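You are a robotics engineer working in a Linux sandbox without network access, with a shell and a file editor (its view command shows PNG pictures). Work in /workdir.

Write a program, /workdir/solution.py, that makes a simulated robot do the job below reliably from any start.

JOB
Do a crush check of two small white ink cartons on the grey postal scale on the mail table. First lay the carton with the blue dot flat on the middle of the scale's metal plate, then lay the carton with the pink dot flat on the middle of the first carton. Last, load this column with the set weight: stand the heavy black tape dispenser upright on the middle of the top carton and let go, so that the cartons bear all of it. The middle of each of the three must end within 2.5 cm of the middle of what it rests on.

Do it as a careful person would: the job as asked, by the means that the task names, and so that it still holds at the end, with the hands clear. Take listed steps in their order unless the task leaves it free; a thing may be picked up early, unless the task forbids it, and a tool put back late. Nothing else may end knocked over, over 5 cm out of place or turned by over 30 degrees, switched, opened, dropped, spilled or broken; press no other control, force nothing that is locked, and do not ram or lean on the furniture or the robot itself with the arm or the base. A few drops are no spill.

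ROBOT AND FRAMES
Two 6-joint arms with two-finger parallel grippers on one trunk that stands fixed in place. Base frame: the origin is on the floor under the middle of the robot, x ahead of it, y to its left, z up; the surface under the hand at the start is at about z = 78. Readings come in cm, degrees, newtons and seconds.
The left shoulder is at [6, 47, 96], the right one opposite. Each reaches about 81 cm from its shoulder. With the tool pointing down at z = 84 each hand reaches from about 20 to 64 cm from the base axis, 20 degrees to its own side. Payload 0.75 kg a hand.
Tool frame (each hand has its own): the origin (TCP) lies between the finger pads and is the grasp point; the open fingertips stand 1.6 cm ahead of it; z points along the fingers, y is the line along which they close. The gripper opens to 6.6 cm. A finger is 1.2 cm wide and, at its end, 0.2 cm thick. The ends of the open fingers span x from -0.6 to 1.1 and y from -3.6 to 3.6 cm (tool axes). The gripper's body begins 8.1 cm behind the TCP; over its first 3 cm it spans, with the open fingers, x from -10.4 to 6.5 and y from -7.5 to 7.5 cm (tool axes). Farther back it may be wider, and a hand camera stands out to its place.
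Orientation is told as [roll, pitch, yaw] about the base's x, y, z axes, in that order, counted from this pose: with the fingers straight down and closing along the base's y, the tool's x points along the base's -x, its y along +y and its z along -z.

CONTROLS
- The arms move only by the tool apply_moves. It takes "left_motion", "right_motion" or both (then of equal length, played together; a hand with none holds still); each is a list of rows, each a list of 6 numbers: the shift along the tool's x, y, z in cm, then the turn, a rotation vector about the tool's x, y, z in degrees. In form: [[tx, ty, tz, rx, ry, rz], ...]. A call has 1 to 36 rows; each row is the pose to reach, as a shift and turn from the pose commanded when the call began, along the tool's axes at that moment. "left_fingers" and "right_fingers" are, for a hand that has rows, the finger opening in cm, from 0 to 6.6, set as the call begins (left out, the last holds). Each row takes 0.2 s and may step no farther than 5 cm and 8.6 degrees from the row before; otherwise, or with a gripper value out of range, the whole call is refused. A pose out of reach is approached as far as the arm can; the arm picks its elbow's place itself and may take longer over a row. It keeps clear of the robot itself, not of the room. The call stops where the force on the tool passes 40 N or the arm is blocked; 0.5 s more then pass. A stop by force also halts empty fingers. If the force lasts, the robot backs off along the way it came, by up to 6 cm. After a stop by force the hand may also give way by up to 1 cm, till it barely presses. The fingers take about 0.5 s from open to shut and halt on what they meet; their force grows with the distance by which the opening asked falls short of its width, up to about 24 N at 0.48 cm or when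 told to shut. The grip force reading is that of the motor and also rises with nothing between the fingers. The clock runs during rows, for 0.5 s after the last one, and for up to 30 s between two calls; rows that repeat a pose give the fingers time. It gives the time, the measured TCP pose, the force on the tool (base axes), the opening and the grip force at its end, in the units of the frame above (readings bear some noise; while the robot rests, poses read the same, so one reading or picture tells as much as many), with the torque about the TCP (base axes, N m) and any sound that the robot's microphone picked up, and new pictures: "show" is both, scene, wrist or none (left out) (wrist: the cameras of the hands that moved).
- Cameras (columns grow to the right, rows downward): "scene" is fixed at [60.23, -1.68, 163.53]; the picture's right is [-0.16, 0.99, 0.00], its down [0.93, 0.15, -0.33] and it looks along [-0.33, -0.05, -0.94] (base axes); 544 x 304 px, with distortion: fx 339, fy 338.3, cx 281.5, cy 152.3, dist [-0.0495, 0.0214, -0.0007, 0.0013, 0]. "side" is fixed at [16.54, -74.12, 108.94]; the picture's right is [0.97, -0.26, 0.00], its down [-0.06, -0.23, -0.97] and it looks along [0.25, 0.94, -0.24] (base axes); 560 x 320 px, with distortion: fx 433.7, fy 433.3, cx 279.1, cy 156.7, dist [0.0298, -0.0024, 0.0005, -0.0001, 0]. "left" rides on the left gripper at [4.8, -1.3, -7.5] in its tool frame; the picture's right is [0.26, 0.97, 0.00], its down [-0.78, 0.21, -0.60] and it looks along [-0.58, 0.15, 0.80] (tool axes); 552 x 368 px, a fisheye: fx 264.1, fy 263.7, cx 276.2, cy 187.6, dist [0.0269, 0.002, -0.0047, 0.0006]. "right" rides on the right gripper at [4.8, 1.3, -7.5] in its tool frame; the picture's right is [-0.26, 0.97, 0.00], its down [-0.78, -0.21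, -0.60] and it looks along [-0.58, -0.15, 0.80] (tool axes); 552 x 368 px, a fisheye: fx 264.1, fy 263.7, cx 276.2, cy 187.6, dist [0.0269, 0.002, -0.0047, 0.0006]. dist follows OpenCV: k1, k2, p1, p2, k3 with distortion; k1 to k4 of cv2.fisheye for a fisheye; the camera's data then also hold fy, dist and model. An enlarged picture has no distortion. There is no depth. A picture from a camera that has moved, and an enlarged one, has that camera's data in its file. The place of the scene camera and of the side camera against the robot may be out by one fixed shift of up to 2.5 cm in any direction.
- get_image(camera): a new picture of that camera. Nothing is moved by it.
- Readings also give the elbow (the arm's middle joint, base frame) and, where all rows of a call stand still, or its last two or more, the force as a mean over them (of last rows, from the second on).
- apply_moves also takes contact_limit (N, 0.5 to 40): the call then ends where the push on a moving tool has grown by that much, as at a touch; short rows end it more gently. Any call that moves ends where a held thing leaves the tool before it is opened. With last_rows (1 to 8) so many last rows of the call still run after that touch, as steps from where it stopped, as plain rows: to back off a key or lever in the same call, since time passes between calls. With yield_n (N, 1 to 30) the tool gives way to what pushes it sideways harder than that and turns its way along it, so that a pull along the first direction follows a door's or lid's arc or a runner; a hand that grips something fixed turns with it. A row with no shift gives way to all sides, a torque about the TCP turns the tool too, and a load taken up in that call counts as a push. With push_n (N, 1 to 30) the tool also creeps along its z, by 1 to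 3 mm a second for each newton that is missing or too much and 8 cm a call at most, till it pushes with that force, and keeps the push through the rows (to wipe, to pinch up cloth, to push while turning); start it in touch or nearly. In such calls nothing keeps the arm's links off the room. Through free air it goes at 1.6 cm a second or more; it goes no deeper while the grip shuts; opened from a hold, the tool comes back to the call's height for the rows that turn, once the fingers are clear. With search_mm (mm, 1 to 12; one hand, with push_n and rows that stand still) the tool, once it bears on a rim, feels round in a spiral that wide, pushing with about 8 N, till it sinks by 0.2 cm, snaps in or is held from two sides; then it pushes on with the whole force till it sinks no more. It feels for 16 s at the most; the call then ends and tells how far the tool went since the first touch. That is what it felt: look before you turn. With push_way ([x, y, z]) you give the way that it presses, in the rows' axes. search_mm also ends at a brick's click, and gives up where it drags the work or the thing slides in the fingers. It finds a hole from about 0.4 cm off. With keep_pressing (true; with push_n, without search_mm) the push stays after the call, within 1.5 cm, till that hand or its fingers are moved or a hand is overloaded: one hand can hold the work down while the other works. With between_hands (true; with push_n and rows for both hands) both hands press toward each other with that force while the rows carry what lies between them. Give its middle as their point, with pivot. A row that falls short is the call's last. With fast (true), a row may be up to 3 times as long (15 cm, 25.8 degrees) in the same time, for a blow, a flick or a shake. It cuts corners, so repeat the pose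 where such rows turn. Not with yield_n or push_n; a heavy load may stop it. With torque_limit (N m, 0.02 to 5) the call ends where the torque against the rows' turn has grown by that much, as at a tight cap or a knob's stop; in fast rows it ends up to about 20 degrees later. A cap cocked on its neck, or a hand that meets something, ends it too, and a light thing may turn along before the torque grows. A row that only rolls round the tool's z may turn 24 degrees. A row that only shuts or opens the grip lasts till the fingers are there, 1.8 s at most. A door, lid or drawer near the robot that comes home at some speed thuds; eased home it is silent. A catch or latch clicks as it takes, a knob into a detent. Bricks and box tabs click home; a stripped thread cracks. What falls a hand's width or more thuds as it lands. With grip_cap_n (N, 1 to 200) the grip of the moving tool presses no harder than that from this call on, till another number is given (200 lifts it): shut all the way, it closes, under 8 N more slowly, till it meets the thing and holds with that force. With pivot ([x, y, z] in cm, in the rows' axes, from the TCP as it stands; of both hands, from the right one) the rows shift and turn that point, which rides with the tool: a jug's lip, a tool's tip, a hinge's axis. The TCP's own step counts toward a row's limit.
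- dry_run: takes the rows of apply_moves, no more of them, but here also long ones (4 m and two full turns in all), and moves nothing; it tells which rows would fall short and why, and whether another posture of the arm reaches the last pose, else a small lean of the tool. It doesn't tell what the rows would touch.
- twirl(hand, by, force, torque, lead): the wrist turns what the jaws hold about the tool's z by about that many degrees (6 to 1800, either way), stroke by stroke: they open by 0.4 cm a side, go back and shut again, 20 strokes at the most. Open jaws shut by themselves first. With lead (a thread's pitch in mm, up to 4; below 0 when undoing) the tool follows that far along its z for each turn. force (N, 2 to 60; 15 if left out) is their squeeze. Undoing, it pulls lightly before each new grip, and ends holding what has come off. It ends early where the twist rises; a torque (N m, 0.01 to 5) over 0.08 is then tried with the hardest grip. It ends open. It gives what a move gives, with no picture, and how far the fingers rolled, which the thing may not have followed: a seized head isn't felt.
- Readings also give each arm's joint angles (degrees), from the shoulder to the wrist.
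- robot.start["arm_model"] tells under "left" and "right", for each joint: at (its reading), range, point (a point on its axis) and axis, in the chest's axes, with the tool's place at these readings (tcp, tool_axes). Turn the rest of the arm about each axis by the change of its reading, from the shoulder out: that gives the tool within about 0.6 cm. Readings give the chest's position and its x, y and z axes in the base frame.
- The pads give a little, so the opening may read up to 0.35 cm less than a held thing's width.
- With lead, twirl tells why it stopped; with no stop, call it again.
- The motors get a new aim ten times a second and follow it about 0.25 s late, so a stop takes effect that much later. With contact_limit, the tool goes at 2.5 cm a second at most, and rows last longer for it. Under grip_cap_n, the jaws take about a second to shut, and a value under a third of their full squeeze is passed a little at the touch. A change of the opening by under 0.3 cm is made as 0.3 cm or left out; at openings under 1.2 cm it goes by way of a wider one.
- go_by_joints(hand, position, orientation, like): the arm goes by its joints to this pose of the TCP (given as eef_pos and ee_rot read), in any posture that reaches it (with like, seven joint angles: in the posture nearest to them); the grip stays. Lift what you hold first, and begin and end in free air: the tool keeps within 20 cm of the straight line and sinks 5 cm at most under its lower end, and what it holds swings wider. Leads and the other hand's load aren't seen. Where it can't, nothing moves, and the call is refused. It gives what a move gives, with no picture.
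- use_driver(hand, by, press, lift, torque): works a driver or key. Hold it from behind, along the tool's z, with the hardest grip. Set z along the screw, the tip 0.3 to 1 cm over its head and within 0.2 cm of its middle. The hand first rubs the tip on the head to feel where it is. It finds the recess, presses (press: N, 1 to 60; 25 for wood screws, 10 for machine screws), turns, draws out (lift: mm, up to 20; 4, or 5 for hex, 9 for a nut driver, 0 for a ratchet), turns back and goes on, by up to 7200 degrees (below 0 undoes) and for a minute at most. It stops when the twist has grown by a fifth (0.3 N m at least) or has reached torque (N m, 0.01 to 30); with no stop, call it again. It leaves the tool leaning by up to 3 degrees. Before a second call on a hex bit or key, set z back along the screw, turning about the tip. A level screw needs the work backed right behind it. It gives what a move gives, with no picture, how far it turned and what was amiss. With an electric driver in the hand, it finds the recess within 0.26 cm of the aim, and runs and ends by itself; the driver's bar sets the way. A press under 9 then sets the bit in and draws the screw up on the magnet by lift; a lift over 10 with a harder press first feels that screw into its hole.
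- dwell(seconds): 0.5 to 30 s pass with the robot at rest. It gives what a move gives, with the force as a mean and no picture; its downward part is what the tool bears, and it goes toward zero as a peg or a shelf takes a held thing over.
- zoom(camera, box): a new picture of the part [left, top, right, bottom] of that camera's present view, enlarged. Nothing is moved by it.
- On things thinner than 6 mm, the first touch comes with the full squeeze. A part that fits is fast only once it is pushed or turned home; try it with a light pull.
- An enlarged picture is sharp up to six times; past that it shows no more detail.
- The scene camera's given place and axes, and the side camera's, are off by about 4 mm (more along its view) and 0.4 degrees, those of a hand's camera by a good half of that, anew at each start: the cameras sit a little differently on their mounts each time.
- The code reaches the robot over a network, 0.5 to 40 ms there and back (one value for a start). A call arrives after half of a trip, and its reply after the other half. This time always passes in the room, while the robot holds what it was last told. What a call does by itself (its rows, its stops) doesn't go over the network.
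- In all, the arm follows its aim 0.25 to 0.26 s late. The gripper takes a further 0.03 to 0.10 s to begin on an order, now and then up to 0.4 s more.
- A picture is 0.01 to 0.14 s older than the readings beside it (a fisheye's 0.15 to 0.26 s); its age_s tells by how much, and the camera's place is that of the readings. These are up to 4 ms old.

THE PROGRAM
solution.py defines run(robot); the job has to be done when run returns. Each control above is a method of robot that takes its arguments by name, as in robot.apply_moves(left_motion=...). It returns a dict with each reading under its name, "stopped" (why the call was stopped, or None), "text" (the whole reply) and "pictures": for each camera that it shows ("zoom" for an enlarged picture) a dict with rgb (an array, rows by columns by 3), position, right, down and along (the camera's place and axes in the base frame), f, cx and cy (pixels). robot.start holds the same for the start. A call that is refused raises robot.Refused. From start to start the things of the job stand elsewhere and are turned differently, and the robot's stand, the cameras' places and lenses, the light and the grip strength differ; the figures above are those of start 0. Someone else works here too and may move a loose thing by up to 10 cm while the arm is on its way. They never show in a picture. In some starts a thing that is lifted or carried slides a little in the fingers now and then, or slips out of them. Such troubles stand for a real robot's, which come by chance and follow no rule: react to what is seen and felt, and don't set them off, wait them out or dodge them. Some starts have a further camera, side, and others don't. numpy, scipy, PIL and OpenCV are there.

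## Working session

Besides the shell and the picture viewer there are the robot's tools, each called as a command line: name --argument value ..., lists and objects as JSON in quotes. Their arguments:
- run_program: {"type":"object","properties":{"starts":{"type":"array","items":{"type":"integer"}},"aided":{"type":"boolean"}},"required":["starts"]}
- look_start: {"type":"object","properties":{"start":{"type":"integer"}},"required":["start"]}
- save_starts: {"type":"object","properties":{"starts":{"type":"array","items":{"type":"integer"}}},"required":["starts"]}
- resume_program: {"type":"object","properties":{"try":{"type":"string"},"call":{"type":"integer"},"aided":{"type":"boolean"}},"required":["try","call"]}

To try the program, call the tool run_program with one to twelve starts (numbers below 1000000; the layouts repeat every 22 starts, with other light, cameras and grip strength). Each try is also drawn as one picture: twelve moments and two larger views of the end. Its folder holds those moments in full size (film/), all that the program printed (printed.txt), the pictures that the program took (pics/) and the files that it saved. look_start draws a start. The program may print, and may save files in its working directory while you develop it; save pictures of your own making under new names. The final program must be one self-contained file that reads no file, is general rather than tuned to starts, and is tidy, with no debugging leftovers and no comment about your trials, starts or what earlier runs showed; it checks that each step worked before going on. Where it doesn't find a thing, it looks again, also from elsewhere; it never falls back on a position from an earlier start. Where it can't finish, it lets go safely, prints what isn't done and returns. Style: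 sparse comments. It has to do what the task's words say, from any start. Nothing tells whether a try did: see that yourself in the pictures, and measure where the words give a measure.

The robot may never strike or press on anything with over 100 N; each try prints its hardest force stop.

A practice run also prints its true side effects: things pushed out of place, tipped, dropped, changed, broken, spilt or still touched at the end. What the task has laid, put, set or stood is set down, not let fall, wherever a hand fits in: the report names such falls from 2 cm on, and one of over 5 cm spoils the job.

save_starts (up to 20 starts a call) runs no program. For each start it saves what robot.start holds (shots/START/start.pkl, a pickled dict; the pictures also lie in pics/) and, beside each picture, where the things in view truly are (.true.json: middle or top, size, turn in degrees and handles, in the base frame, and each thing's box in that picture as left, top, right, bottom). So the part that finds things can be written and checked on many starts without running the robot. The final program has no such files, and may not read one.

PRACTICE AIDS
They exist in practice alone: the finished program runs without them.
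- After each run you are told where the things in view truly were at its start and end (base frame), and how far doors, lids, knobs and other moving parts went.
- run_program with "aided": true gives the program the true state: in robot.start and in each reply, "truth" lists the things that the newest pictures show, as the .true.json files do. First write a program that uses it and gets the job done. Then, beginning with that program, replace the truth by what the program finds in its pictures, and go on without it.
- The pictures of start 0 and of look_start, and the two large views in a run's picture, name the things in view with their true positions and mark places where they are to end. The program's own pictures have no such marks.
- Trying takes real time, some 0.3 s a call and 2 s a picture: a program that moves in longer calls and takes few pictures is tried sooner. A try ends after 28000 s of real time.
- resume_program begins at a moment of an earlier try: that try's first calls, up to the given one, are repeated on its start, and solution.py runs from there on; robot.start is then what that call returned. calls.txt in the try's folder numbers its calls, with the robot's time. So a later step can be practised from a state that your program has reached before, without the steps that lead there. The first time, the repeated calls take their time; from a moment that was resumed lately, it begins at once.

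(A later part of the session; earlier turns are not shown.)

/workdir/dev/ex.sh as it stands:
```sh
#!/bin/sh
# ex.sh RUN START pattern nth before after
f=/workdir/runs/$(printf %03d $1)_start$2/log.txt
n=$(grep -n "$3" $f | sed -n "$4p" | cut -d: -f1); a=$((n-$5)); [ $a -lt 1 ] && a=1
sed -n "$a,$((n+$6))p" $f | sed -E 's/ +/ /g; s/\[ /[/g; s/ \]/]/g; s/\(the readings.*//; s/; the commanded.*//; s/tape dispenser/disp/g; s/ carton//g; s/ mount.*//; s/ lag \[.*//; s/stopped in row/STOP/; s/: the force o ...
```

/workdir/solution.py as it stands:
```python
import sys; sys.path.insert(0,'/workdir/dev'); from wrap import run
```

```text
truly, at the end (base frame, cm): cyan ink box middle [51.8, 13.0, 83.4], turned 52.0 degrees; postal scale pan top [51.0, 12.0, 82.2], turned -90.0 degrees; magenta ink box middle [52.0, 13.1, 85.8], turned 51.0 degrees; tape dispenser middle [52.7, 13.8, 90.6], turned 141.0 degrees; coaster with transfer middle [40.0, -61.0, 78.2], turned -85.0 degrees; postal scale power button middle [38.9, 19.9, 81.3], slid to -0.0 (shut 0.0, open 0.2); postal scale tare button middle [38.9, 17.3, 81.3], slid to -0.0 (shut 0.0, open 0.2); blunt pencil middle [52.0, -35.2, 78.4], turned -93.0 degrees; coaster heat press power switch middle [55.5, -54.0, 80.1], turned to -7.0 degrees (shut -7.0, open 7.0); coaster with transfer middle [40.0, -72.0, 78.2], turned -80.0 degrees; blunt pencil middle [55.0, -35.2, 78.4], turned -84.0 degrees
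truly, parts that move: postal scale unit switch turns from -7 (shut) to 7 (open) degrees: -7 at the start, -7 to -7 on the way, -7 at the end; postal scale tare button slides from 0 (shut) to 2 (open) mm: -0 at the start, -0 to -0 on the way, -0 at the end; disc duplicator check button slides from 0 (shut) to 2 (open) mm: -0 at the start, -0 to -0 on the way, -0 at the end; disc duplicator copy button slides from 0 (shut) to 2 (open) mm: -0 at the start, -0 to -0 on the way, -0 at the end; postal scale power button slides from 0 (shut) to 2 (open) mm: -0 at the start, -0 to -0 on the way, -0 at the end; disc duplicator power switch turns from -7 (shut) to 7 (open) degrees: -7 at the start, -7 to -7 on the way, -7 at the end; scale pan slides from -1 (shut) to 7 (open) mm: 0.5 at the start, 0.5 to 3.4 on the way, 2.2 at the end; duplicator master tray slides from 0 (shut) to 145 (open) mm: 0 at the start, 0 to 0 on the way, 0 at the end
relay: blue carton, right hand
stack: blue carton, left hand
relay: pink carton, right hand
stack: pink carton, left hand
relay: tape dispenser, right hand
stack: tape dispenser, left hand
done

start 141: the program ran to its end; ended at 308 s after 172 calls; force stops 0; side effects: none; picture: runs/037_start141/film.png
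truly, at the start (base frame, cm): cyan ink box middle [45.2, -1.1, 79.2], turned 90.0 degrees; postal scale pan top [51.0, 17.0, 82.4], turned -90.0 degrees; magenta ink box middle [56.4, -11.6, 79.2], turned 90.0 degrees; tape dispenser middle [36.4, -9.9, 81.6], turned -180.0 degrees; postal scale unit switch middle [38.8, 10.0, 81.5], turned to -7.0 degrees (shut -7.0, open 7.0); postal scale tare button middle [38.8, 22.2, 81.3], slid to -0.0 (shut 0.0, open 0.2); postal scale power button middle [38.8, 24.8, 81.3], slid to -0.0 (shut 0.0, open 0.2); scale pan middle [51.0, 17.0, 82.1], slid to 0.05 (shut -0.1, open 0.7); postal scale middle [48.0, 17.0, 79.5], turned -90.0 degrees; disc duplicator copy button middle [64.7, -14.0, 95.5], slid to -0.0 (shut 0.0, open 0.2); disc duplicator check button middle [64.7, -17.3, 95.5], slid to -0.0 (shut 0.0, open 0.2); blunt pencil middle [52.0, -30.2, 78.4], turned -93.0 degrees; disc duplicator power switch middle [69.0, -17.0, 98.5], turned to -7.0 degrees (shut -7.0, open 7.0); blunt pencil middle [55.0, -30.2, 78.4], turned -84.0 degrees; label printer print button middle [71.6, 18.0, 86.8], slid to -0.0 (shut 0.0, open 0.2); mail table far left drawer middle [48.3, -2.3, 65.6], slid to 0.0 (shut 0.0, open 35.2)
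truly, at the end (base frame, cm): cyan ink box middle [51.2, 16.1, 83.4], turned 57.0 degrees; postal scale pan top [51.0, 17.0, 82.2], turned -90.0 degrees; magenta ink box middle [51.1, 16.0, 85.8], turned 57.0 degrees; tape dispenser middle [51.0, 15.8, 90.6], turned 147.0 degrees; coaster with transfer middle [40.0, -56.0, 78.2], turned -85.0 degrees; postal scale power button middle [38.8, 24.8, 81.3], slid to -0.0 (shut 0.0, open 0.2); postal scale tare button middle [38.8, 22.2, 81.3], slid to -0.0 (shut 0.0, open 0.2); coaster with transfer middle [40.0, -67.0, 78.2], turned -80.0 degrees; coaster heat press power switch middle [55.5, -49.0, 80.1], turned to -7.0 degrees (shut -7.0, open 7.0); blunt pencil middle [52.0, -30.2, 78.4], turned -93.0 degrees; blunt pencil middle [55.0, -30.2, 78.4], turned -84.0 degrees; postal scale middle [48.0, 17.0, 79.5], turned -90.0 degrees; postal scale unit switch middle [38.8, 10.0, 81.5], turned to -7.0 degrees (shut -7.0, open 7.0); scale pan middle [51.0, 17.0, 81.9], slid to 0.22 (shut -0.1, open 0.7)
truly, parts that move: postal scale unit switch turns from -7 (shut) to 7 (open) degrees: -7 at the start, -7 to -7 on the way, -7 at the end; postal scale tare button slides from 0 (shut) to 2 (open) mm: -0 at the start, -0 to -0 on the way, -0 at the end; postal scale power button slides from 0 (shut) to 2 (open) mm: -0 at the start, -0 to -0 on the way, -0 at the end; scale pan slides from -1 (shut) to 7 (open) mm: 0.5 at the start, 0.5 to 3.6 on the way, 2.2 at the end; disc duplicator copy button slides from 0 (shut) to 2 (open) mm: -0 at the start, -0 to -0 on the way, -0 at the end; disc duplicator check button slides from 0 (shut) to 2 (open) mm: -0 at the start, -0 to -0 on the way, -0 at the end; disc duplicator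 power switch turns from -7 (shut) to 7 (open) degrees: -7 at the start, -7 to -7 on the way, -7 at the end; label printer print button slides from 0 (shut) to 2 (open) mm: -0 at the start, -0 to -0 on the way, -0 at the end
relay: blue carton, right hand
stack: blue carton, left hand
relay: pink carton, right hand
stack: pink carton, left hand
relay: tape dispenser, right hand
stack: tape dispenser, left hand
done

start 142: the program ran to its end; ended at 240 s after 133 calls; force stops 0; side effects: none; picture: runs/037_start142/film.png
truly, at the start (base frame, cm): cyan ink box middle [39.5, -3.9, 79.2], turned 90.0 degrees; postal scale pan top [51.0, 17.0, 82.4], turned -90.0 degrees; magenta ink box middle [53.6, 2.3, 79.2], turned 90.0 degrees; tape dispenser middle [52.6, -12.3, 81.6], turned -180.0 degrees; postal scale unit switch middle [38.8, 10.0, 81.5], turned to -7.0 degrees (shut -7.0, open 7.0); postal scale tare button middle [38.8, 22.2, 81.3], slid to -0.0 (shut 0.0, open 0.2); postal scale power button middle [38.8, 24.8, 81.3], slid to -0.0 (shut 0.0, open 0.2); postal scale middle [48.0, 17.0, 79.5], turned -90.0 degrees; scale pan middle [51.0, 17.0, 82.1], slid to 0.05 (shut -0.1, open 0.7); disc duplicator copy button middle [64.7, -14.0, 95.5], slid to -0.0 (shut 0.0, open 0.2); disc duplicator check button middle [64.7, -17.3, 95.5], slid to -0.0 (shut 0.0, open 0.2); blunt pencil middle [52.0, -30.2, 78.4], turned -93.0 degrees; blunt pencil middle [55.0, -30.2, 78.4], turned -84.0 degrees; disc duplicator power switch middle [69.0, -17.0, 98.5], turned to -7.0 degrees (shut -7.0, open 7.0); mail table far left drawer middle [48.3, -2.3, 65.6], slid to 0.0 (shut 0.0, open 35.2); label printer print button middle [71.6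, 18.0, 86.8], slid to -0.0 (shut 0.0, open 0.2)
truly, at the end (base frame, cm): cyan ink box middle [51.4, 17.6, 83.4], turned 60.0 degrees; postal scale pan top [51.0, 17.0, 82.2], turned -90.0 degrees; magenta ink box middle [51.3, 17.4, 85.8], turned 61.0 degrees; tape dispenser middle [51.5, 17.4, 90.6], turned 153.0 degrees; coaster with transfer middle [40.0, -56.0, 78.2], turned -85.0 degrees; postal scale power button middle [38.8, 24.8, 81.3], slid to -0.0 (shut 0.0, open 0.2); postal scale tare button middle [38.8, 22.2, 81.3], slid to -0.0 (shut 0.0, open 0.2); coaster with transfer middle [40.0, -67.0, 78.2], turned -80.0 degrees; coaster heat press power switch middle [55.5, -49.0, 80.1], turned to -7.0 degrees (shut -7.0, open 7.0); blunt pencil middle [52.0, -30.2, 78.4], turned -93.0 degrees; blunt pencil middle [55.0, -30.2, 78.4], turned -84.0 degrees; postal scale middle [48.0, 17.0, 79.5], turned -90.0 degrees; postal scale unit switch middle [38.8, 10.0, 81.5], turned to -7.0 degrees (shut -7.0, open 7.0); scale pan middle [51.0, 17.0, 81.9], slid to 0.22 (shut -0.1, open 0.7)
truly, parts that move: postal scale unit switch turns from -7 (shut) to 7 (open) degrees: -7 at the start, -7 to -7 on the way, -7 at the end; postal scale tare button slides from 0 (shut) to 2 (open) mm: -0 at the start, -0 to -0 on the way, -0 at the end; postal scale power button slides from 0 (shut) to 2 (open) mm: -0 at the start, -0 to -0 on the way, -0 at the end; scale pan slides from -1 (shut) to 7 (open) mm: 0.5 at the start, 0.5 to 3.2 on the way, 2.2 at the end; disc duplicator copy button slides from 0 (shut) to 2 (open) mm: -0 at the start, -0 to -0 on the way, -0 at the end; disc duplicator check button slides from 0 (shut) to 2 (open) mm: -0 at the start,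 -0 to -0 on the way, -0 at the end; disc duplicator power switch turns from -7 (shut) to 7 (open) degrees: -7 at the start, -7 to -7 on the way, -7 at the end; mail table far left drawer slides from 0 (shut) to 352 (open) mm: 0 at the start, 0 to 0 on the way, 0 at the end
stack: blue carton, left hand
pull: pink carton, left hand
stack: pink carton, left hand
relay: tape dispenser, right hand
stack: tape dispenser, left hand
done

start 143: the program ran to its end; ended at 283 s after 163 calls; force stops 0; side effects: none; picture: runs/037_start143/film.png
truly, at the start (base frame, cm): cyan ink box middle [33.6, -14.5, 79.2], turned 90.0 degrees; postal scale pan top [51.0, 17.0, 82.4], turned -90.0 degrees; magenta ink box middle [50.9, 0.9, 79.2], turned 90.0 degrees; tape dispenser middle [39.3, -25.4, 81.6], turned -180.0 degrees; postal scale unit switch middle [38.8, 10.0, 81.5], turned to -7.0 degrees (shut -7.0, open 7.0); postal scale tare button middle [38.8, 22.2, 81.3], slid to -0.0 (shut 0.0, open 0.2); postal scale power button middle [38.8, 24.8, 81.3], slid to -0.0 (shut 0.0, open 0.2); scale pan middle [51.0, 17.0, 82.1], slid to 0.05 (shut -0.1, open 0.7); postal scale middle [48.0, 17.0, 79.5], turned -90.0 degrees; disc duplicator check button middle [64.7, -17.3, 95.5], slid to -0.0 (shut 0.0, open 0.2); disc duplicator copy button middle [64.7, -14.0, 95.5], slid to -0.0 (shut 0.0, open 0.2); blunt pencil middle [52.0, -30.2, 78.4], turned -93.0 degrees; disc duplicator power switch middle [69.0, -17.0, 98.5], turned to -7.0 degrees (shut -7.0, open 7.0); blunt pencil middle [55.0, -30.2, 78.4], turned -84.0 degrees; mail table far left drawer middle [48.3, -2.3, 65.6], slid to 0.0 (shut 0.0, open 35.2); label printer print button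 middle [71.6, 18.0, 86.8], slid to -0.0 (shut 0.0, open 0.2)
truly, at the end (base frame, cm): cyan ink box middle [51.1, 16.8, 83.4], turned 58.0 degrees; postal scale pan top [51.0, 17.0, 82.2], turned -90.0 degrees; magenta ink box middle [51.4, 16.5, 85.8], turned 58.0 degrees; tape dispenser middle [51.4, 16.6, 90.6], turned 150.0 degrees; coaster with transfer middle [40.0, -56.0, 78.2], turned -85.0 degrees; postal scale power button middle [38.8, 24.8, 81.3], slid to -0.0 (shut 0.0, open 0.2); postal scale tare button middle [38.8, 22.2, 81.3], slid to -0.0 (shut 0.0, open 0.2); coaster with transfer middle [40.0, -67.0, 78.2], turned -80.0 degrees; coaster heat press power switch middle [55.5, -49.0, 80.1], turned to -7.0 degrees (shut -7.0, open 7.0); blunt pencil middle [52.0, -30.2, 78.4], turned -93.0 degrees; blunt pencil middle [55.0, -30.2, 78.4], turned -84.0 degrees; postal scale middle [48.0, 17.0, 79.5], turned -90.0 degrees; postal scale unit switch middle [38.8, 10.0, 81.5], turned to -7.0 degrees (shut -7.0, open 7.0); scale pan middle [51.0, 17.0, 81.9], slid to 0.23 (shut -0.1, open 0.7)
truly, parts that move: postal scale unit switch turns from -7 (shut) to 7 (open) degrees: -7 at the start, -7 to -7 on the way, -7 at the end; postal scale tare button slides from 0 (shut) to 2 (open) mm: -0 at the start, -0 to -0 on the way, -0 at the end; postal scale power button slides from 0 (shut) to 2 (open) mm: -0 at the start, -0 to -0 on the way, -0 at the end; scale pan slides from -1 (shut) to 7 (open) mm: 0.5 at the start, 0.5 to 3.2 on the way, 2.3 at the end; disc duplicator check button slides from 0 (shut) to 2 (open) mm: -0 at the start, -0 to -0 on the way, -0 at the end; disc duplicator copy button slides from 0 (shut) to 2 (open) mm: -0 at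 the start, -0 to -0 on the way, -0 at the end; disc duplicator power switch turns from -7 (shut) to 7 (open) degrees: -7 at the start, -7 to -7 on the way, -7 at the end; mail table far left drawer slides from 0 (shut) to 352 (open) mm: 0 at the start, 0 to 0 on the way, 0 at the end
relay: blue carton, right hand
stack: blue carton, left hand
pull: pink carton, left hand
stack: pink carton, left hand
relay: tape dispenser, right hand
stack: tape dispenser, left hand
done

start 144: the program ran to its end; ended at 232 s after 131 calls; force stops 0; side effects: none; picture: runs/037_start144/film.png
truly, at the start (base frame, cm): cyan ink box middle [32.9, -1.9, 79.2], turned 90.0 degrees; postal scale pan top [51.0, 17.0, 82.4], turned -90.0 degrees; magenta ink box middle [46.4, 1.2, 79.2], turned 90.0 degrees; tape dispenser middle [44.4, -12.9, 81.6], turned -180.0 degrees; postal scale power button middle [38.8, 24.8, 81.3], slid to -0.0 (shut 0.0, open 0.2); postal scale tare button middle [38.8, 22.2, 81.3], slid to -0.0 (shut 0.0, open 0.2); scale pan middle [51.0, 17.0, 82.1], slid to 0.05 (shut -0.1, open 0.7); postal scale middle [48.0, 17.0, 79.5], turned -90.0 degrees; postal scale unit switch middle [38.8, 10.0, 81.5], turned to -7.0 degrees (shut -7.0, open 7.0); label printer power switch middle [71.6, 25.8, 87.0], turned to -7.0 degrees (shut -7.0, open 7.0); label printer print button middle [71.6, 18.0, 86.8], slid to -0.0 (shut 0.0, open 0.2); scale lead middle [70.4, 29.5, 82.7]; scale lead plug middle [75.0, 26.6, 87.8], turned -90.0 degrees; disc duplicator copy button middle [64.7, -14.0, 95.5], slid to -0.0 (shut 0.0, open 0.2); label printer middle [78.0, 21.0, 82.2], turned -90.0 degrees; disc duplicator check button middle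 [64.7, -17.3, 95.5], slid to -0.0 (shut 0.0, open 0.2)
truly, at the end (base frame, cm): cyan ink box middle [51.0, 16.2, 83.4], turned 53.0 degrees; postal scale pan top [51.0, 17.0, 82.2], turned -90.0 degrees; magenta ink box middle [50.9, 16.4, 85.8], turned 52.0 degrees; tape dispenser middle [50.8, 16.4, 90.6], turned 143.0 degrees; coaster with transfer middle [40.0, -56.0, 78.2], turned -85.0 degrees; postal scale power button middle [38.8, 24.8, 81.3], slid to -0.0 (shut 0.0, open 0.2); postal scale tare button middle [38.8, 22.2, 81.3], slid to -0.0 (shut 0.0, open 0.2); coaster with transfer middle [40.0, -67.0, 78.2], turned -80.0 degrees; coaster heat press power switch middle [55.5, -49.0, 80.1], turned to -7.0 degrees (shut -7.0, open 7.0); blunt pencil middle [52.0, -30.2, 78.4], turned -93.0 degrees; blunt pencil middle [55.0, -30.2, 78.4], turned -84.0 degrees; postal scale middle [48.0, 17.0, 79.5], turned -90.0 degrees; postal scale unit switch middle [38.8, 10.0, 81.5], turned to -7.0 degrees (shut -7.0, open 7.0); scale pan middle [51.0, 17.0, 81.9], slid to 0.23 (shut -0.1, open 0.7)
truly, parts that move: postal scale power button slides from 0 (shut) to 2 (open) mm: -0 at the start, -0 to -0 on the way, -0 at the end; postal scale tare button slides from 0 (shut) to 2 (open) mm: -0 at the start, -0 to -0 on the way, -0 at the end; scale pan slides from -1 (shut) to 7 (open) mm: 0.5 at the start, 0.5 to 2.5 on the way, 2.3 at the end; postal scale unit switch turns from -7 (shut) to 7 (open) degrees: -7 at the start, -7 to -7 on the way, -7 at the end; label printer power switch turns from -7 (shut) to 7 (open) degrees: -7 at the start, -7 to -7 on the way, -7 at the end; label printer print button slides from 0 (shut) to 2 (open) mm: -0 at the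 start, -0 to -0 on the way, -0 at the end; disc duplicator copy button slides from 0 (shut) to 2 (open) mm: -0 at the start, -0 to -0 on the way, -0 at the end; disc duplicator check button slides from 0 (shut) to 2 (open) mm: -0 at the start, -0 to -0 on the way, -0 at the end
stack: blue carton, left hand
the blue carton has shifted
stack: blue carton, left hand
stack: pink carton, left hand
relay: tape dispenser, right hand
stack: tape dispenser, left hand
done

start 145: the program ran to its end; ended at 244 s after 139 calls; force stops 0; side effects: none; picture: runs/037_start145/film.png
truly, at the start (base frame, cm): cyan ink box middle [37.9, 5.2, 79.2], turned 90.0 degrees; postal scale pan top [51.0, 22.0, 82.4], turned -90.0 degrees; magenta ink box middle [56.5, 6.0, 79.2], turned 90.0 degrees; tape dispenser middle [46.5, -6.7, 81.6], turned -180.0 degrees; postal scale power button middle [38.8, 29.8, 81.3], slid to -0.0 (shut 0.0, open 0.2); postal scale tare button middle [38.8, 27.2, 81.3], slid to -0.0 (shut 0.0, open 0.2); scale pan middle [51.0, 22.0, 82.1], slid to 0.05 (shut -0.1, open 0.7); postal scale middle [48.0, 22.0, 79.5], turned -90.0 degrees; postal scale unit switch middle [38.8, 15.0, 81.5], turned to -7.0 degrees (shut -7.0, open 7.0); label printer power switch middle [71.6, 30.8, 87.0], turned to -7.0 degrees (shut -7.0, open 7.0); label printer print button middle [71.6, 23.0, 86.8], slid to -0.0 (shut 0.0, open 0.2); scale lead middle [70.4, 34.5, 82.7]; disc duplicator check button middle [64.7, -12.3, 95.5], slid to -0.0 (shut 0.0, open 0.2); disc duplicator copy button middle [64.7, -9.0, 95.5], slid to -0.0 (shut 0.0, open 0.2); scale lead plug middle [75.0, 31.6, 87.8], turned -90.0 degrees; blunt pencil middle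 [52.0, -25.2, 78.4], turned -93.0 degrees
truly, at the end (base frame, cm): cyan ink box middle [51.5, 21.8, 83.4], turned 61.0 degrees; postal scale pan top [51.0, 22.0, 82.2], turned -90.0 degrees; magenta ink box middle [51.6, 21.8, 85.8], turned 63.0 degrees; tape dispenser middle [51.4, 21.7, 90.6], turned 153.0 degrees; coaster with transfer middle [40.0, -51.0, 78.2], turned -85.0 degrees; postal scale power button middle [38.8, 29.8, 81.3], slid to -0.0 (shut 0.0, open 0.2); postal scale tare button middle [38.8, 27.2, 81.3], slid to -0.0 (shut 0.0, open 0.2); coaster with transfer middle [40.0, -62.0, 78.2], turned -80.0 degrees; coaster heat press power switch middle [55.5, -44.0, 80.1], turned to -7.0 degrees (shut -7.0, open 7.0); postal scale unit switch middle [38.8, 15.0, 81.5], turned to -7.0 degrees (shut -7.0, open 7.0); postal scale middle [48.0, 22.0, 79.5], turned -90.0 degrees; scale pan middle [51.0, 22.0, 81.9], slid to 0.22 (shut -0.1, open 0.7); blunt pencil middle [52.0, -25.2, 78.4], turned -93.0 degrees; blunt pencil middle [55.0, -25.2, 78.4], turned -84.0 degrees
truly, parts that move: postal scale power button slides from 0 (shut) to 2 (open) mm: -0 at the start, -0 to -0 on the way, -0 at the end; postal scale tare button slides from 0 (shut) to 2 (open) mm: -0 at the start, -0 to -0 on the way, -0 at the end; scale pan slides from -1 (shut) to 7 (open) mm: 0.5 at the start, 0.5 to 3.5 on the way, 2.2 at the end; postal scale unit switch turns from -7 (shut) to 7 (open) degrees: -7 at the start, -7 to -7 on the way, -7 at the end; label printer power switch turns from -7 (shut) to 7 (open) degrees: -7 at the start, -7 to -7 on the way, -7 at the end; label printer print button slides from 0 (shut) to 2 (open) mm: -0 at the start, -0 to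 -0 on the way, -0 at the end; disc duplicator check button slides from 0 (shut) to 2 (open) mm: -0 at the start, -0 to -0 on the way, -0 at the end; disc duplicator copy button slides from 0 (shut) to 2 (open) mm: -0 at the start, -0 to -0 on the way, -0 at the end
stack: blue carton, left hand
relay: tape dispenser, right hand
no way to take the blue carton
pull: pink carton, left hand
stack: pink carton, left hand
stack: tape dispenser, left hand
done
```

```bash
cd /workdir/dev; grep -n "PRINT\|^plan" ../runs/037_start134/log.txt | cut -c1-150 | head -20; ./ex.sh 37 134 "PRINT no way" 1 28 42 | grep -v "^ #"
```

```text
53:plan relay blue carton right x0.3 z0.6 p20 h0 c1.3 from (34.2,-7.4,78.0 y-0 t0.0) to (35.7,-2.1,78.0 y0 t0.0)
63:plan relay blue carton right x0.3 z0.6 p20 h0 c1.4 from (33.7,-8.8,77.7 y-0 t0.0) to (35.7,-2.1,78.0 y0 t0.0)
64:PRINT relay: blue carton, right hand
98:plan stack blue carton left x0.3 z0.6 p20 h0 c0.0 from (35.8,-1.9,78.0 y0 t0.0) to (51.2,17.4,82.0 y-33 t0.0)
110:plan stack blue carton left x0.3 z0.6 p20 h0 c0.0 from (36.3,-0.5,78.1 y0 t0.0) to (52.1,17.3,82.6 y-33 t0.0)
111:PRINT stack: blue carton, left hand
162:plan pull pink carton right x-2.7 z2.4 p45 h48 c14.0 from (57.0,2.8,78.3 y-1 t0.0) to (55.0,-0.7,78.3 y-1 t0.0)
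171:PRINT no way to take the blue carton
203:plan pull pink carton right x-2.7 z2.4 p45 h48 c9.6 from (56.3,2.3,78.0 y-0 t0.0) to (54.3,-1.2,78.0 y-0 t0.0)
212:PRINT no way to take the blue carton
244:plan pull pink carton right x-2.7 z2.4 p45 h48 c10.0 from (56.3,2.3,78.0 y-0 t0.0) to (54.3,-1.2,78.0 y-0 t0.0)
253:plan pull pink carton right x-2.7 z2.4 p45 h48 c9.0 from (56.5,1.1,78.2 y-0 t0.0) to (54.5,-2.3,78.2 y-0 t0.0)
254:PRINT pull: pink carton, right hand
276:plan relay pink carton right x-1.1 z0.6 p35 h0 c3.9 from (54.5,-2.3,77.9 y-0 t0.0) to (39.7,-2.1,78.0 y-15 t0.0)
284:plan relay pink carton right x0.3 z0.6 p35 h0 c2.7 from (54.2,-2.7,77.4 y-0 t0.0) to (39.7,-2.1,78.0 y-15 t0.0)
285:PRINT relay: pink carton, right hand
321:plan stack pink carton left x0.3 z0.6 p20 h0 c0.0 from (39.8,-2.0,78.0 y-15 t0.0) to (51.6,15.7,85.6 y-32 t0.0)
331:plan stack pink carton left x0.3 z0.6 p20 h0 c0.0 from (40.0,-0.3,78.0 y-15 t0.0) to (52.9,16.5,85.6 y-36 t0.0)
332:PRINT stack: pink carton, left hand
385:plan relay tape dispenser right x0.4 z0.7 p28 h0 c3.4 from (39.1,-20.5,78.0 y-0 t0.0) to (33.7,0.8,78.0 y-15 t0.0)
 touch True -0.13 miss [-0.1 -0.1 0.17]
 fingers 6.6
 search blue z82.0: (51.0,17.2,82.0 y-33 t1.8) m1.00 r1.00 s1.00 TRUE(51.2,16.8,82.3 y-32 t0)@66
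 error left [0.72 -2.46 -4.32] -> (51.3,17.2,82.1 y-32 t0.0)
 fit scale: (51.2,17.5,77.6 y-0 t0.3) m0.00 r0.98 s0.29 TRUE(51.0,17.0,78.0 y0 t0)@66
 fit scale: (51.2,17.5,77.6 y-0 t0.3) m0.00 r0.98 s0.29 TRUE(51.0,17.0,78.0 y0 t0)@66
 fit scale: (51.2,17.5,77.6 y-0 t0.3) m0.00 r0.98 s0.29 TRUE(51.0,17.0,78.0 y0 t0)@66
 fit pink: (57.0,3.1,78.3 y-1 t0.0) m0.01 r0.86 s0.33 TRUE(56.2,2.2,78.0 y0 t0)@66
APPROACH
plan pull pink right x-2.7 z2.4 p45 h48 c14.0 from (57.0,2.8,78.3 y-1 t0.0) to (55.0,-0.7,78.3 y-1 t0.0)
 search pink z78.0: (57.0,1.2,78.2 y-1 t1.2) m1.00 r0.98 s1.00 TRUE(56.2,2.2,78.0 y0 t0)@69
 error right [-1.04 -1.6 0.19] -> (56.7,1.2,78.0 y-1 t0.0)
 fit scale: (51.5,15.5,77.9 y-0 t0.4) m0.67 r0.92 s0.62 TRUE(51.0,17.0,78.0 y0 t0)@69
 fit scale: (51.5,15.5,77.9 y-0 t0.4) m0.67 r0.92 s0.62 TRUE(51.0,17.0,78.0 y0 t0)@69
 fit scale: (51.5,15.5,77.9 y-0 t0.5) m0.67 r0.92 s0.62 TRUE(51.0,17.0,78.0 y0 t0)@69
PRINT no way to take the blue
RECOVER
SURVEY
 search scale z78.0: (51.0,17.5,78.3 y0 t0.1) m1.00 r0.91 s0.78 TRUE(51.0,17.0,78.0 y0 t0)@74
 search scale z78.0: (51.2,17.5,78.7 y-0 t0.6) m1.00 r0.95 s1.00 TRUE(51.0,17.0,78.0 y0 t0)@74
 search scale z78.0: (51.2,17.5,78.7 y-0 t0.8) m1.00 r0.95 s1.00 TRUE(51.0,17.0,78.0 y0 t0)@74
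 search pink z78.0: (56.4,2.6,78.7 y-0 t0.1) m1.00 r1.00 s1.00 TRUE(56.2,2.2,78.0 y0 t0)@74
 search pink z78.0: (56.4,2.6,78.7 y-0 t0.1) m1.00 r1.00 s1.00 TRUE(56.2,2.2,78.0 y0 t0)@74
 search pink z78.0: (56.4,2.6,78.8 y-0 t0.2) m1.00 r1.00 s1.00 TRUE(56.2,2.2,78.0 y0 t0)@74
 search disp z78.0: (39.1,-20.3,78.2 y-0 t0.4) m1.00 r0.66 s1.00 TRUE(39.2,-20.2,78.0 y0 t0)@74
 search disp z80.4: None TRUE(39.2,-20.2,78.0 y0 t0)@74
 search disp z82.4: (41.5,16.2,82.4 y-80 t0.0) m0.33 r0.37 s1.00 TRUE(39.2,-20.2,78.0 y0 t0)@74
 search disp z84.9: None TRUE(39.2,-20.2,78.0 y0 t0)@74
 search disp z78.0: (39.1,-20.3,78.2 y-0 t0.5) m1.00 r0.63 s1.00 TRUE(39.2,-20.2,78.0 y0 t0)@74
 search disp z80.4: None TRUE(39.2,-20.2,78.0 y0 t0)@74
 search disp z82.4: (62.8,17.1,82.3 y92 t0.0) m0.79 r0.24 s0.66 TRUE(39.2,-20.2,78.0 y0 t0)@74
 search disp z84.9: None TRUE(39.2,-20.2,78.0 y0 t0)@74
 search disp z78.0: (39.1,-20.3,78.2 y0 t0.3) m1.00 r0.64 s1.00 TRUE(39.2,-20.2,78.0 y0 t0)@74
 search disp z80.4: None TRUE(39.2,-20.2,78.0 y0 t0)@74
 search disp z82.4: (41.0,16.3,82.4 y-86 t0.1) m0.44 r0.26 s1.00 TRUE(39.2,-20.2,78.0 y0 t0)@74
 search disp z84.9: None TRUE(39.2,-20.2,78.0 y0 t0)@74
FIND_PLATE
 search scale z78.0: (51.6,17.9,78.0 y0 t2.3) m0.86 r0.96 s0.87 TRUE(51.0,17.0,78.0 y0 t0)@76
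 error left [-1.11 -1.03 -4.54] -> (51.1,17.3,77.6 y-0 t0.0)
APPROACH
plan pull pink right x-2.7 z2.4 p45 h48 c9.6 from (56.3,2.3,78.0 y-0 t0.0) to (54.3,-1.2,78.0 y-0 t0.0)
 search pink z78.0: (56.6,1.0,78.0 y-1 t0.6) m0.98 r0.94 s1.00 TRUE(56.2,2.2,78.0 y0 t0)@79
 error right [-0.55 -1.91 0.81] -> (56.6,1.2,78.1 y-0 t0.0)
 fit scale: (51.6,15.7,78.0 y1 t1.0) m0.75 r0.63 s0.70 TRUE(51.0,17.0,78.0 y0 t0)@79
 fit scale: (51.6,15.8,78.0 y1 t0.9) m0.77 r0.72 s0.70 TRUE(51.0,17.0,78.0 y0 t0)@79
 fit scale: (51.5,15.5,77.9 y0 t0.7) m0.70 r0.87 s0.69 TRUE(51.0,17.0,78.0 y0 t0)@79
PRINT no way to take the blue
RECOVER
```

```bash
cd /workdir/dev; ./ex.sh 37 145 "PRINT no way" 1 22 25 | grep -v "^ #"; echo; ./ex.sh 37 137 "PRINT the left arm" 1 10 30
```

```text
 best disp: (45.7,-7.0,80.2 y3 t0.6) m1.00 r0.75 t1.0 s0.49 TRUE(45.9,-7.2,80.1 y0 t0)@50
 load True moved [-0.03 0. -0.15] [0. -0.26 0.]
SET_DOWN
 best disp: (33.3,2.5,80.1 y0 t1.2) m0.97 r0.75 t1.0 s0.48 TRUE(33.6,2.3,80.1 y-1 t1)@52
 load True moved [0.06 0. 0.04] [0. 0.4 0.]
 touch True 0.01 miss [-0.11 0.15 0.06]
 fingers 6.6
APPROACH
PRINT no way to take the blue
RECOVER
SURVEY
 search scale z78.0: (79.5,-7.0,78.3 y0 t0.1) m0.70 r0.93 s0.58 TRUE(51.0,22.0,78.0 y0 t0)@65
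 search scale z78.0: (51.0,22.1,78.6 y0 t0.3) m1.00 r1.00 s1.00 TRUE(51.0,22.0,78.0 y0 t0)@65
 search scale z78.0: (78.9,-7.0,78.1 y0 t0.1) m0.70 r0.85 s0.58 TRUE(51.0,22.0,78.0 y0 t0)@65
 search pink z78.0: (56.8,6.1,78.2 y0 t0.0) m1.00 r1.00 s1.00 TRUE(56.5,6.0,78.0 y0 t0)@65
 search pink z78.0: (56.8,6.1,78.2 y0 t0.1) m1.00 r0.95 s1.00 TRUE(56.5,6.0,78.0 y0 t0)@65
 search pink z78.0: (56.8,6.1,78.2 y0 t0.0) m1.00 r1.00 s1.00 TRUE(56.5,6.0,78.0 y0 t0)@65
 search disp z78.0: (34.2,2.5,77.9 y0 t0.5) m1.00 r0.96 s1.00 TRUE(33.9,2.6,78.0 y-0 t0)@65
 search disp z78.0: (34.2,2.5,77.8 y0 t0.5) m1.00 r0.97 s1.00 TRUE(33.9,2.6,78.0 y-0 t0)@65
 search disp z78.0: (34.1,2.5,78.0 y-0 t0.5) m1.00 r0.94 s1.00 TRUE(33.9,2.6,78.0 y-0 t0)@65
FIND_PLATE
 search scale z78.0: (51.2,22.4,77.7 y1 t1.1) m0.86 r0.96 s0.86 TRUE(51.0,22.0,78.0 y0 t0)@67
 error left [-0.23 -0.36 -2.2] -> (51.0,22.1,77.5 y0 t0.0)
APPROACH
plan stack pink left x-2.0 z1.0 p28 h0 c4.2 from (56.9,6.0,78.0 y0 t0.0) to (51.2,22.0,84.9 y-29 t0.0)

 fingers 0
 #123 226.8s l 5r [34.07 -2.74 80.07] F[1.4 -8.9 8.] o5.76 d48 
LIFT
 #124 228.3s l 5r [34.06 -2.7 80.54] F[0.4 -1.2 -17.3] o5.76 d49 
 #125 229.7s l 4r [34.3 -3.16 82.1] F[8.5 -22.6 -14.5] o5.76 d49 
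 #126 get_image 'left'}
 best disp: (34.5,-3.4,80.0 y-30 t1.1) m0.92 r0.91 t1.0 s0.68 TRUE(34.0,-3.4,80.1 y-29 t1)@126
 load True moved [-0.14 -0. -0.14] [0. 0.53 0.]
SET_DOWN
 #127 232.5s l 11r [34.52 -3.41 92.01] F[-0.9 1.5 -0.7] o0.00 d50 STOP 9 (left hand): the held thing left the tool
PRINT the left arm was stopped
RECOVER
 #128 235.2s l 11r [34.54 -3.38 97.96] F[-0.1 0.2 -8.7] o0.00 d52 
 #129 236.0s l 0r [34.44 -3.16 98.02] F[-7.2 18.4 -3.4] o0.00 d52 
 fingers 6.6
 #130 238.8s l 5r [34.43 -3.14 98.] F[1.2 -3.9 0.7] o6.60 d52 
SURVEY
 #131 242.9s l 18r [25.2 45.06 104.54] F[11.2 -3.1 3.2] o6.60 d34 
 #132 zoom 'scene'
 #133 zoom 'scene'
 #134 zoom 'scene'
 search disp z78.0: (34.4,-4.5,78.1 y-39 t0.3) m0.98 r0.85 s1.00 TRUE(34.3,-4.4,78.0 y-40 t0)@134
 search disp z78.0: (34.5,-4.5,78.1 y-39 t0.2) m0.98 r0.84 s1.00 TRUE(34.3,-4.4,78.0 y-40 t0)@134
 search disp z78.0: (34.5,-4.4,78.2 y-39 t0.2) m1.00 r0.86 s1.00 TRUE(34.3,-4.4,78.0 y-40 t0)@134
APPROACH
plan stack disp left x0.4 z0.7 p35 h0 c1.7 from (34.5,-4.4,78.0 y-39 t0.0) to (51.6,12.2,86.9 y-37 t0.0)
 #135 251.6s l 24r [26.09 2.3 92.64] F[0.3 -3.4 6.2] o6.60 d42 
 #136 get_image 'left'}
 search disp z78.0: (34.9,-4.4,77.9 y-41 t1.9) m0.88 r0.98 s1.00 TRUE(34.3,-4.4,78.0 y-40 t0)@136
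 error left [-1.34 -0.21 1.71] -> (35.5,-3.9,78.0 y-39 t0.0)
 fit scale: (52.3,13.8,78.1 y3 t0.6) m0.86 r0.71 s0.74 TRUE(51.0,12.0,78.0 y0 t0)@136
 fit scale: (52.4,13.9,78.1 y3 t0.6) m0.86 r0.67 s0.74 TRUE(51.0,12.0,78.0 y0 t0)@136
 fit scale: (52.4,13.9,78.1 y3 t0.6) m0.86 r0.68 s0.74 TRUE(51.0,12.0,78.0 y0 t0)@136
plan stack disp left x0.4 z1.3 p35 h0 c2.3 from (35.5,-3.9,78.0 y-39 t0.0) to (51.6,12.2,86.9 y-37 t0.0)
PRINT stack: disp, left hand
TAKE
LINE_UP
 #137 257.8s l 19r [35.31 -3.75 88.02] F[1.8 -2.7 6.8] o6.60 d49 
 #138 zoom 'left'
 best disp: (35.1,-4.1,77.6 y-39 t1.8) m1.00 r0.90 t1.0 s0.82 TRUE(34.3,-4.4,78.0 y-40 t0)@138
 error left [-2.53 1.17 1.84] -> (34.8,-4.3,77.6 y-39 t0.0)
```

```bash
cd /workdir/dev; head -30 exp3.py; head -30 exp4.py; cat t_plan.py; ./ex.sh 37 134 "PRINT pull" 1 0 22
```

```text
from util import *
def run(robot):
    now=dict(robot.start)
    def tool(): return tool_pose(now['right_eef_pos'],now['right_ee_rot'])
    def go(shift,n,**k):
        R=tool()[:3,:3]; v=R.T@np.array(shift,float)
        if 'push_n' in k: k['push_way']=list(R.T@[0,0,-1.])
        r=robot.apply_moves(right_motion=[list(v*j/n)+[0,0,0] for j in range(1,n+1)],show='wrist',**k); now.update(r)
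        t=[t for t in r.get('truth',[]) if t['name']=='magenta ink box']
        print(f"t{now['time']:.1f} {now['right_eef_pos']} F{now['right_ft_force']}",r['stopped'],t and (t[0]['centre'],t[0]['yaw'],t[0]['tilt']))
        return r
    go((0,0,0),4,push_n=9)
    for k in range(3): go((-2,-.85,0),8,push_n=9)
    for k in range(2): go((-2,-.85,0),3,push_n=9)
from util import *
def run(robot):
    link=Link(robot); side='left'
    link.call('get_image',camera=side); arm=Arm(link,side)
    def tau():
        J=arm.jacobian(arm.angles); w=np.r_[arm.read('ft_force'),np.array(arm.read('moment'))*100]
        return (J[:3].T@w[:3])*180/np.pi+J[3:].T@w[3:]
    def R(): return np.linalg.norm((arm.reading[:3,3]-arm.shoulder)[:2])
    def show(t=''):
        T=arm.reading
        print(t,f"R{R():.1f} z{T[2,3]:.1f} p{np.degrees(np.arccos(-T[2,2])):.0f} q{arm.angles[1:3]} F{np.linalg.norm(arm.read('ft_force')):.0f} tau{tau()[[1,2,4]].round()} s{arm.slack()[[1,2,4]].round(1)}")
    T0=arm.reading; u=unit((T0[:3,3]-arm.shoulder)*(1,1,0)); R0=R()
    def at(r,z): return pose(u*(r-R0)+UP*z)@T0
    arm.move([at(55,0.2)],.7,learn=False); show('dragged')
    for r in (55,58,60,62):
        arm.move([at(r,0.2 if r==55 else 3)],.7,learn=False); show('at')
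        q0=arm.angles[1]; out=[]
        for k in range(9):
            s=-2-.5*k
            slack=np.array([0,s,-1.2,0,0,0])
            arm.send(arm.in_short_rows([nudged(arm.reading,arm.jacobian(arm.angles)@slack)]*2))
            out.append(f"{s}:{arm.angles[1]-q0:.1f}/{tau()[1]:.0f}")
            if arm.angles[1]-q0<-4: break
        print('  ',' '.join(out)); show('after')
from util import *
import time
class R: 
    start=pickle.load(open('/workdir/shots/0/start.pkl','rb'))
def desc(m):
    T=m.grip; tip=apply(T,TIP); pitch=np.degrees(np.arccos(-T[2,2]))
    return f"{m.thing.name[0]}:{m.kind[:3]} {m.arm.side[0]} x{tip[0]:.1f} z{tip[2]:.1f} p{pitch:.0f}{'R' if m.thing.name[0]=='t' and abs(yaw_of(T@TOOL_DOWN))>90 else ''} c{m.cost:.1f}"+(f" L{m.arm.lever(m.thing.pose@T):.0f}>{m.arm.lever(m.goal@T):.0f} d{REACH-m.arm.spare(m.thing.pose@T):.0f}>{REACH-m.arm.spare(m.goal@T):.0f}" if m.thing.heavy else f" d{REACH-m.arm.spare(m.thing.pose@T):.1f}")+(f" ->({m.goal[0,3]:.0f},{m.goal[1,3]:.0f},{yaw_of(m.goal):.0f})" if m.kind!='stack' else '')
def solve(G):
    link=Link(R); arms=[Arm(link,'left'),Arm(link,'right')]; room=Room()
    for th,k in zip(room.things,('scale','blue','pink','disp')): th.pose=G[k]; th.lost=False
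    room.bound(); P=Planner(room,arms,arms[0],[]); out=[]
    for _ in range(12):
        if not room.loose(): return True,out
        m=P.next_move()
        if m is None: return False,out+[room.loose()[0].name+' STUCK']
        out.append(desc(m)); m.thing.pose=m.goal
    return False,out+['LOOP']
if __name__=='__main__':
  for s in range(22):
    t=time.time(); ok,out=solve(truth(s)); print(s,' | '.join(out),f'{time.time()-t:.1f}s')
PRINT pull: pink, right hand
PULL
LINE_UP
 #90 206.8s r 19r [53.29 4.46 84.64] F[4.3 4.1 6.4] o6.59 d56 
 #91 zoom 'right'
 best pink: (56.8,1.3,77.9 y1 t0.7) m1.00 r0.87 t1.0 s1.00 TRUE(56.2,2.2,78.0 y0 t0)@91
 error right [0.17 -1.57 -0.09] -> (56.8,1.3,77.9 y-0 t0.0)
 fingers 0
 #92 208.8s r 5r [53.21 4.46 84.52] F[-0.7 -1. 4.3] o0.00 d56 
 #93 210.3s r 5r [53.37 4.73 82.62] F[-13.8 -14.9 4.8] o0.00 d57 
 #94 211.5s r 3r [53.54 4.72 82.75] F[-4.6 -4.3 -2.2] o0.00 d57 
 #95 212.7s r 3r [53.57 4.7 82.43] F[2.2 3.8 6.5] o0.00 d57 
 #96 213.8s r 3r [53.59 4.6 81.89] F[-8. -9.8 5.1] o0.00 d57 
 #97 214.9s r 3r [53.62 4.66 81.68] F[-17.2 -20. 6.] o0.00 d57 
 #98 216.1s r 3r [53.63 4.77 81.61] F[0.1 1. 8.6] o0.00 d57 
 #99 217.2s r 3r [53.68 4.95 81.59] F[-18. -18.1 9.8] o0.00 d57 
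 touch True -0.03 miss [-0.21 0.03 0.24]
 #100 220.2s r 12r [51.58 1.44 81.62] F[16.2 18.1 0.3] o0.00 d53 
 #101 222.6s r 9r [51.43 1.12 83.66] F[-2.5 -1.2 -9.3] o0.00 d53 
 fingers 6.6
 #102 224.5s r 5r [51.56 1.12 83.98] F[2.5 4.5 -8.] o6.59 d53 
APPROACH
plan relay pink right x-1.1 z0.6 p35 h0 c3.9 from (54.5,-2.3,77.9 y-0 t0.0) to (39.7,-2.1,78.0 y-15 t0.0)
```

```bash
cd /workdir/runs; for d in $(ls -d 0[01]*_start* 02[0-6]*); do if grep -q "exp" $d/solution.py 2>/dev/null; then echo "== $d: $(cat $d/solution.py | cut -c1-100)"; head -8 $d/printed.txt | cut -c1-160; fi; done 2>/dev/null | head -90; head -30 ../dev/exp2.py
```

```text
== 006_start16: import sys
sys.path.insert(0,'/workdir/dev')
from exp import *
def run(robot):
    link=Link(robot); th=things(); L,R=Arm(link,'left'),Arm(link,'right')
    G={k:tpose([t for t in robot.start['truth'] if t['name']==n][0]) for k,n in NAMES.items()}
    L.line(pose((25,45,105))@TOOL_DOWN)
    R.line(up(G['blue']@grasp(0,.9,20),15))
    T,H=pick(link,R,th['blue'],G['blue'],grasp(0,.9,20),1.5)
    put(link,R,th['blue'],T,H)
    R.line(up(R.tool,8)); R.line(up(G['disp']@grasp(0,1.5,20),15))
    T,H=pick(link,R,th['disp'],G['disp'],grasp(0.4,1.5,20),2.8)
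    put(link,R,th['disp'],T,H)
  see blue [-0.57 -0.01 -0.33  0.59  1.93 -1.73] q 0.96 0.90 mount [0.13 0.11 0.08] 0.97
  miss [ 0.02 -0.03  0.16] 11.5
  see blue [ 0.19 -0.05  0.17  1.3   0.01 -0.28] q 0.98 0.86 mount [0.13 0.11 0.08] 0.97
  miss [-0.03  0.14  0.02] 15.2
  see blue [ 0.03 -0.    0.21  0.08 -0.07  0.03] q 1.00 0.89 mount [0.13 0.11 0.08] 0.97
  miss [-0.14  0.17 -0.01] 19.1
  see blue [ 0.07  0.13 -0.11  0.72  0.05 -0.24] q 1.00 0.86 mount [0.13 0.11 0.08] 0.97
  miss [-0.12  0.01  0.04] [[-0.2, -1.9, -0.4, 0.6, -0.7, -0.4], [0.3, 0.4, 0.6, 0.7, -0.1, -0.3]]
== 007_start21: import sys
sys.path.insert(0,'/workdir/dev')
from exp import *
def drag(link,arm,th,T,head,d,depth):
    G=grasp(0,2.4,35,head)
    arm.settle(up(T@G,6)); T=measure(arm,th,T,True); arm.fingers(0)
    tgt=T@G; arm.settle(up(tgt,1.2)); f0=None
    for i in range(1,8):
        t=up(tgt,1.2-.35*i); z=arm.tool[2,3]; arm.follow([t],learn=i<3); f=arm.read('ft_force')[2]; 
        if i>2 and arm.tool[2,3]-t[2,3]>.2: break
    base=up(tgt,arm.tool[2,3]-tgt[2,3]-depth)
    for k in range(1,4):
        arm.follow([pose(np.r_[d,0]*(k-1+j/3)/3)@base for j in (1,2,3)],learn=False); print('  drag'
    arm.line(up(arm.tool,6)); arm.fingers(6.6); T=measure(arm,th,pose(np.r_[d,0])@T,True); print(tru
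def run(robot):
    link=Link(robot); th=things(); L,R=Arm(link,'left'),Arm(link,'right')
    G={k:tpose([t for t in robot.start['truth'] if t['name']==n][0]) for k,n in NAMES.items()}
    L.anchor(); print(link.now['time'],L.slack()); R.anchor(); print(R.slack())
    R.line(pose((25,-45,105))@TOOL_DOWN); print(R.slack())
    L.line(up(G['pink']@grasp(0,2.4,35,-40),13))
    T=drag(link,L,th['pink'],G['pink'],-40,np.array([-2,-4.]),.3)
    T=drag(link,L,th['pink'],T,-40,np.array([-7,0.]),.6)
    print(L.lag)
0.8 [-0.03 -0.02 -0.96  0.08  0.26 -0.01]
[-0.01 -0.24 -0.82  0.05  0.17  0.  ]
[-0.39 -0.94  0.16  0.13  0.19 -0.38]
  see pink [ 0.54 -0.03  0.06  3.05 -3.96 -5.66] q 0.75 1.00 mount [-0.01 -0.04 -0.02] 0.95
  down 0.85 0.65 3.6
  down 0.50 0.36 5.1
  down 0.15 0.32 7.7
  down -0.20 0.30 7.2
== 009_start1: import sys,time
sys.path.insert(0,'/workdir/dev')
from exp import *
def run(robot):
    robot.start.setdefault('arm_model',pickle.load(open('/workdir/shots/1/start.pkl','rb'))['arm_mod
    def show(r):
        t0=time.time(); p=robot.get_image(camera='right')
        t=[t for t in p['truth'] if t['name']=='tape dispenser']
        print(r['time'],r['right_eef_pos'],r['right_ft_force'],r['right_opening'],r['right_grip_forc
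    print(list(robot.start.keys())[:40])
    show(robot.start)
    up_=np.array([0,0,1.])
    for i in range(7):
        T=tool_pose(robot.start['right_eef_pos'],robot.start['right_ee_rot'])
        d=T[:3,:3].T@up_
        t0=time.time(); r=robot.apply_moves(right_motion=[[*(d*s),0,0,0] for s in (0.5,1)]); print(f
    t0=time.time(); r=robot.apply_moves(right_motion=[[0,s*0.5,0,0,0,0] for s in range(1,21)]); prin
    r=robot.dwell(seconds=5); show(r)
['stopped', 'text', 'time', 'left_eef_pos', 'left_ee_rot', 'left_ft_force', 'left_mean force', 'left_moment', 'left_opening', 'left_grip_force', 'left_joint ang
360.5 [37.29, -20.69, 81.14] [0.2, 2.5, 10.2] 5.78 33.0 None ([37.1, -21.3, 81.6], 0) 1.1s
1.6s 361.5 [37.23, -20.74, 81.16] [1.9, 1.8, -5.7] 5.78 33.8 None ([37.1, -21.3, 81.6], 0) 0.9s
1.6s 362.4 [36.78, -21.18, 81.22] [4.1, 3.8, -13.9] 5.78 33.2 None ([36.6, -21.8, 81.7], 1) 0.9s
1.8s 363.6 [36.69, -21.36, 82.24] [-1.3, -3.8, -14.2] 5.78 32.8 None ([36.4, -22.0, 81.6], 0) 0.9s
1.5s 364.5 [36.56, -21.59, 82.62] [0.0, -0.7, -18.1] 5.78 32.9 None ([36.2, -22.2, 82.0], 1) 0.9s
1.5s 365.5 [36.59, -21.54, 83.54] [-0.5, -0.8, -17.4] 5.78 33.2 None ([36.2, -22.2, 82.9], 1) 1.0s
1.6s 366.4 [36.63, -21.5, 84.59] [-0.4, -1.5, -18.0] 5.78 32.8 None ([36.3, -22.1, 84.0], 1) 1.0s
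== 012_start0: import sys; sys.path.insert(0,'/workdir/dev'); from exp2 import run
{'name': 'tape dispenser', 'centre': [39.5, -29.1, 81.6], 'size': [15.0, 5.8, 7.2], 'yaw': -180.0, 'tilt': 0, 'foot_top_z': [78.0, 85.2]}
hold 0.4 0.7 12
  shut t21.6 tipz 0.55 F[-2.8 -0.1  7.3] M[-0.25 -0.09 -0.07] o5.78 g24.0 | [39.5, -29.1, 81.6] tilt 0 foot [78.0, 85.2]
  up1.5 t24.2 tipz 0.89 F[  0.3  -0.7 -18.7] M[ 0.2  -0.32  0.09] o5.78 g24.1 | [39.0, -29.4, 81.9] tilt 1 foot [78.2, 85.6]
  up3 t27.5 tipz 3.46 F[  0.3  -0.3 -18.6] M[ 0.22 -0.35  0.09] o5.78 g24.5 | [39.4, -29.2, 84.5] tilt 1 foot [80.8, 88.2]
  dwell t32.0 tipz 3.67 F[  2.2   0.1 -16.9] M[ 0.17 -0.29  0.12] o5.78 g24.0 | [39.6, -29.1, 84.7] tilt 1 foot [81.0, 88.5]
  down t33.4 tipz 3.15 F[2.7 2.  1.6] M[-0.19  0.36 -0.1 ] o5.78 g23.7 | [39.6, -29.0, 84.2] tilt 1 foot [80.4, 88.0]
hold 0.4 2.6 4
== 013_start1: import sys; sys.path.insert(0,'/workdir/dev'); from exp2 import run
hold 0.4 0.7 12
  shut t23.3 tipz 0.58 F[3.2 2.8 7.5] o5.78 g32.9 | tilt 0 foot [78.0, 85.2]
from util import *
import wrap
def run(robot):
    job=Job(robot); room=job.room; L,R=job.arms; G={}
    def upd():
        for t in job.link.now.get('truth',[]):
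            for k,n in NAMES.items():
                if t['name']==n: G[k]=t
    upd(); next(job.overviews()); upd()
    for th,k in zip(room.things,('scale','blue','pink','disp')): th.pose=tpose(G[k]); th.lost=False
    room.bound(); job.stacker=L; D=room.layers[2]; arm=R
    def report(tag):
        job.link.picture('right'); upd(); t=G['disp']
        print(f"  {tag} t{job.link.now['time']:.1f} tipz {apply(arm.tool,TIP)[2]-78:.2f} F{np.array(arm.read('ft_force'))} o{arm.read('opening')} g{arm.read('grip_force')} | tilt {t['tilt']} foot {t.get('foot_top_z')}")
    for x,z,p,steps in HOLDS:
      try:
        print('hold',x,z,p)
        grip=fingers_at(x,0,z,0,p); job.hover(arm,D.pose@grip,D); job.inspect(arm,D)
        target=job.line_up(Move('relay',arm,D,grip,None,0))
        arm.settle(raised(target,4.3-z+.8),(.4,.12,.4)); arm.move([target],.6); arm.settle(target,(.4,.25,.25),2)
        arm.fingers(0); base=arm.tool
        for dy,h,pace in steps:
            arm.move([pose((0,dy,h))@base],pace); report(f'y{dy} up{h} pace{pace}')
        arm.move([raised(tpose(G['disp'])@inv(levelled(tpose(G['disp']),78)),0)@base if 0 else raised(arm.tool,1.2-(G['disp']['foot_top_z'][0]-78))],.4)
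        arm.touch_down(base,1); arm.ease()
      except Setback as e: print(str(e)[:90]); report('stop')
      arm.fingers(6.6); arm.move([raised(arm.tool,6)],1); arm.anchor()
HOLDS=[(0.4,0.7,12,[(0,3,.3),(0,7,.3),(-8,7,1),(0,7,2)]),(0.4,0.7,12,[(0,1.5,.3),(0,3,.3),(0,6,2)]),(0.4,0.7,12,[(0,2,.7),(0,3.5,.3)]),(0.4,0.7,12,[(0,2,.7),(0,3.5,2)])]
```

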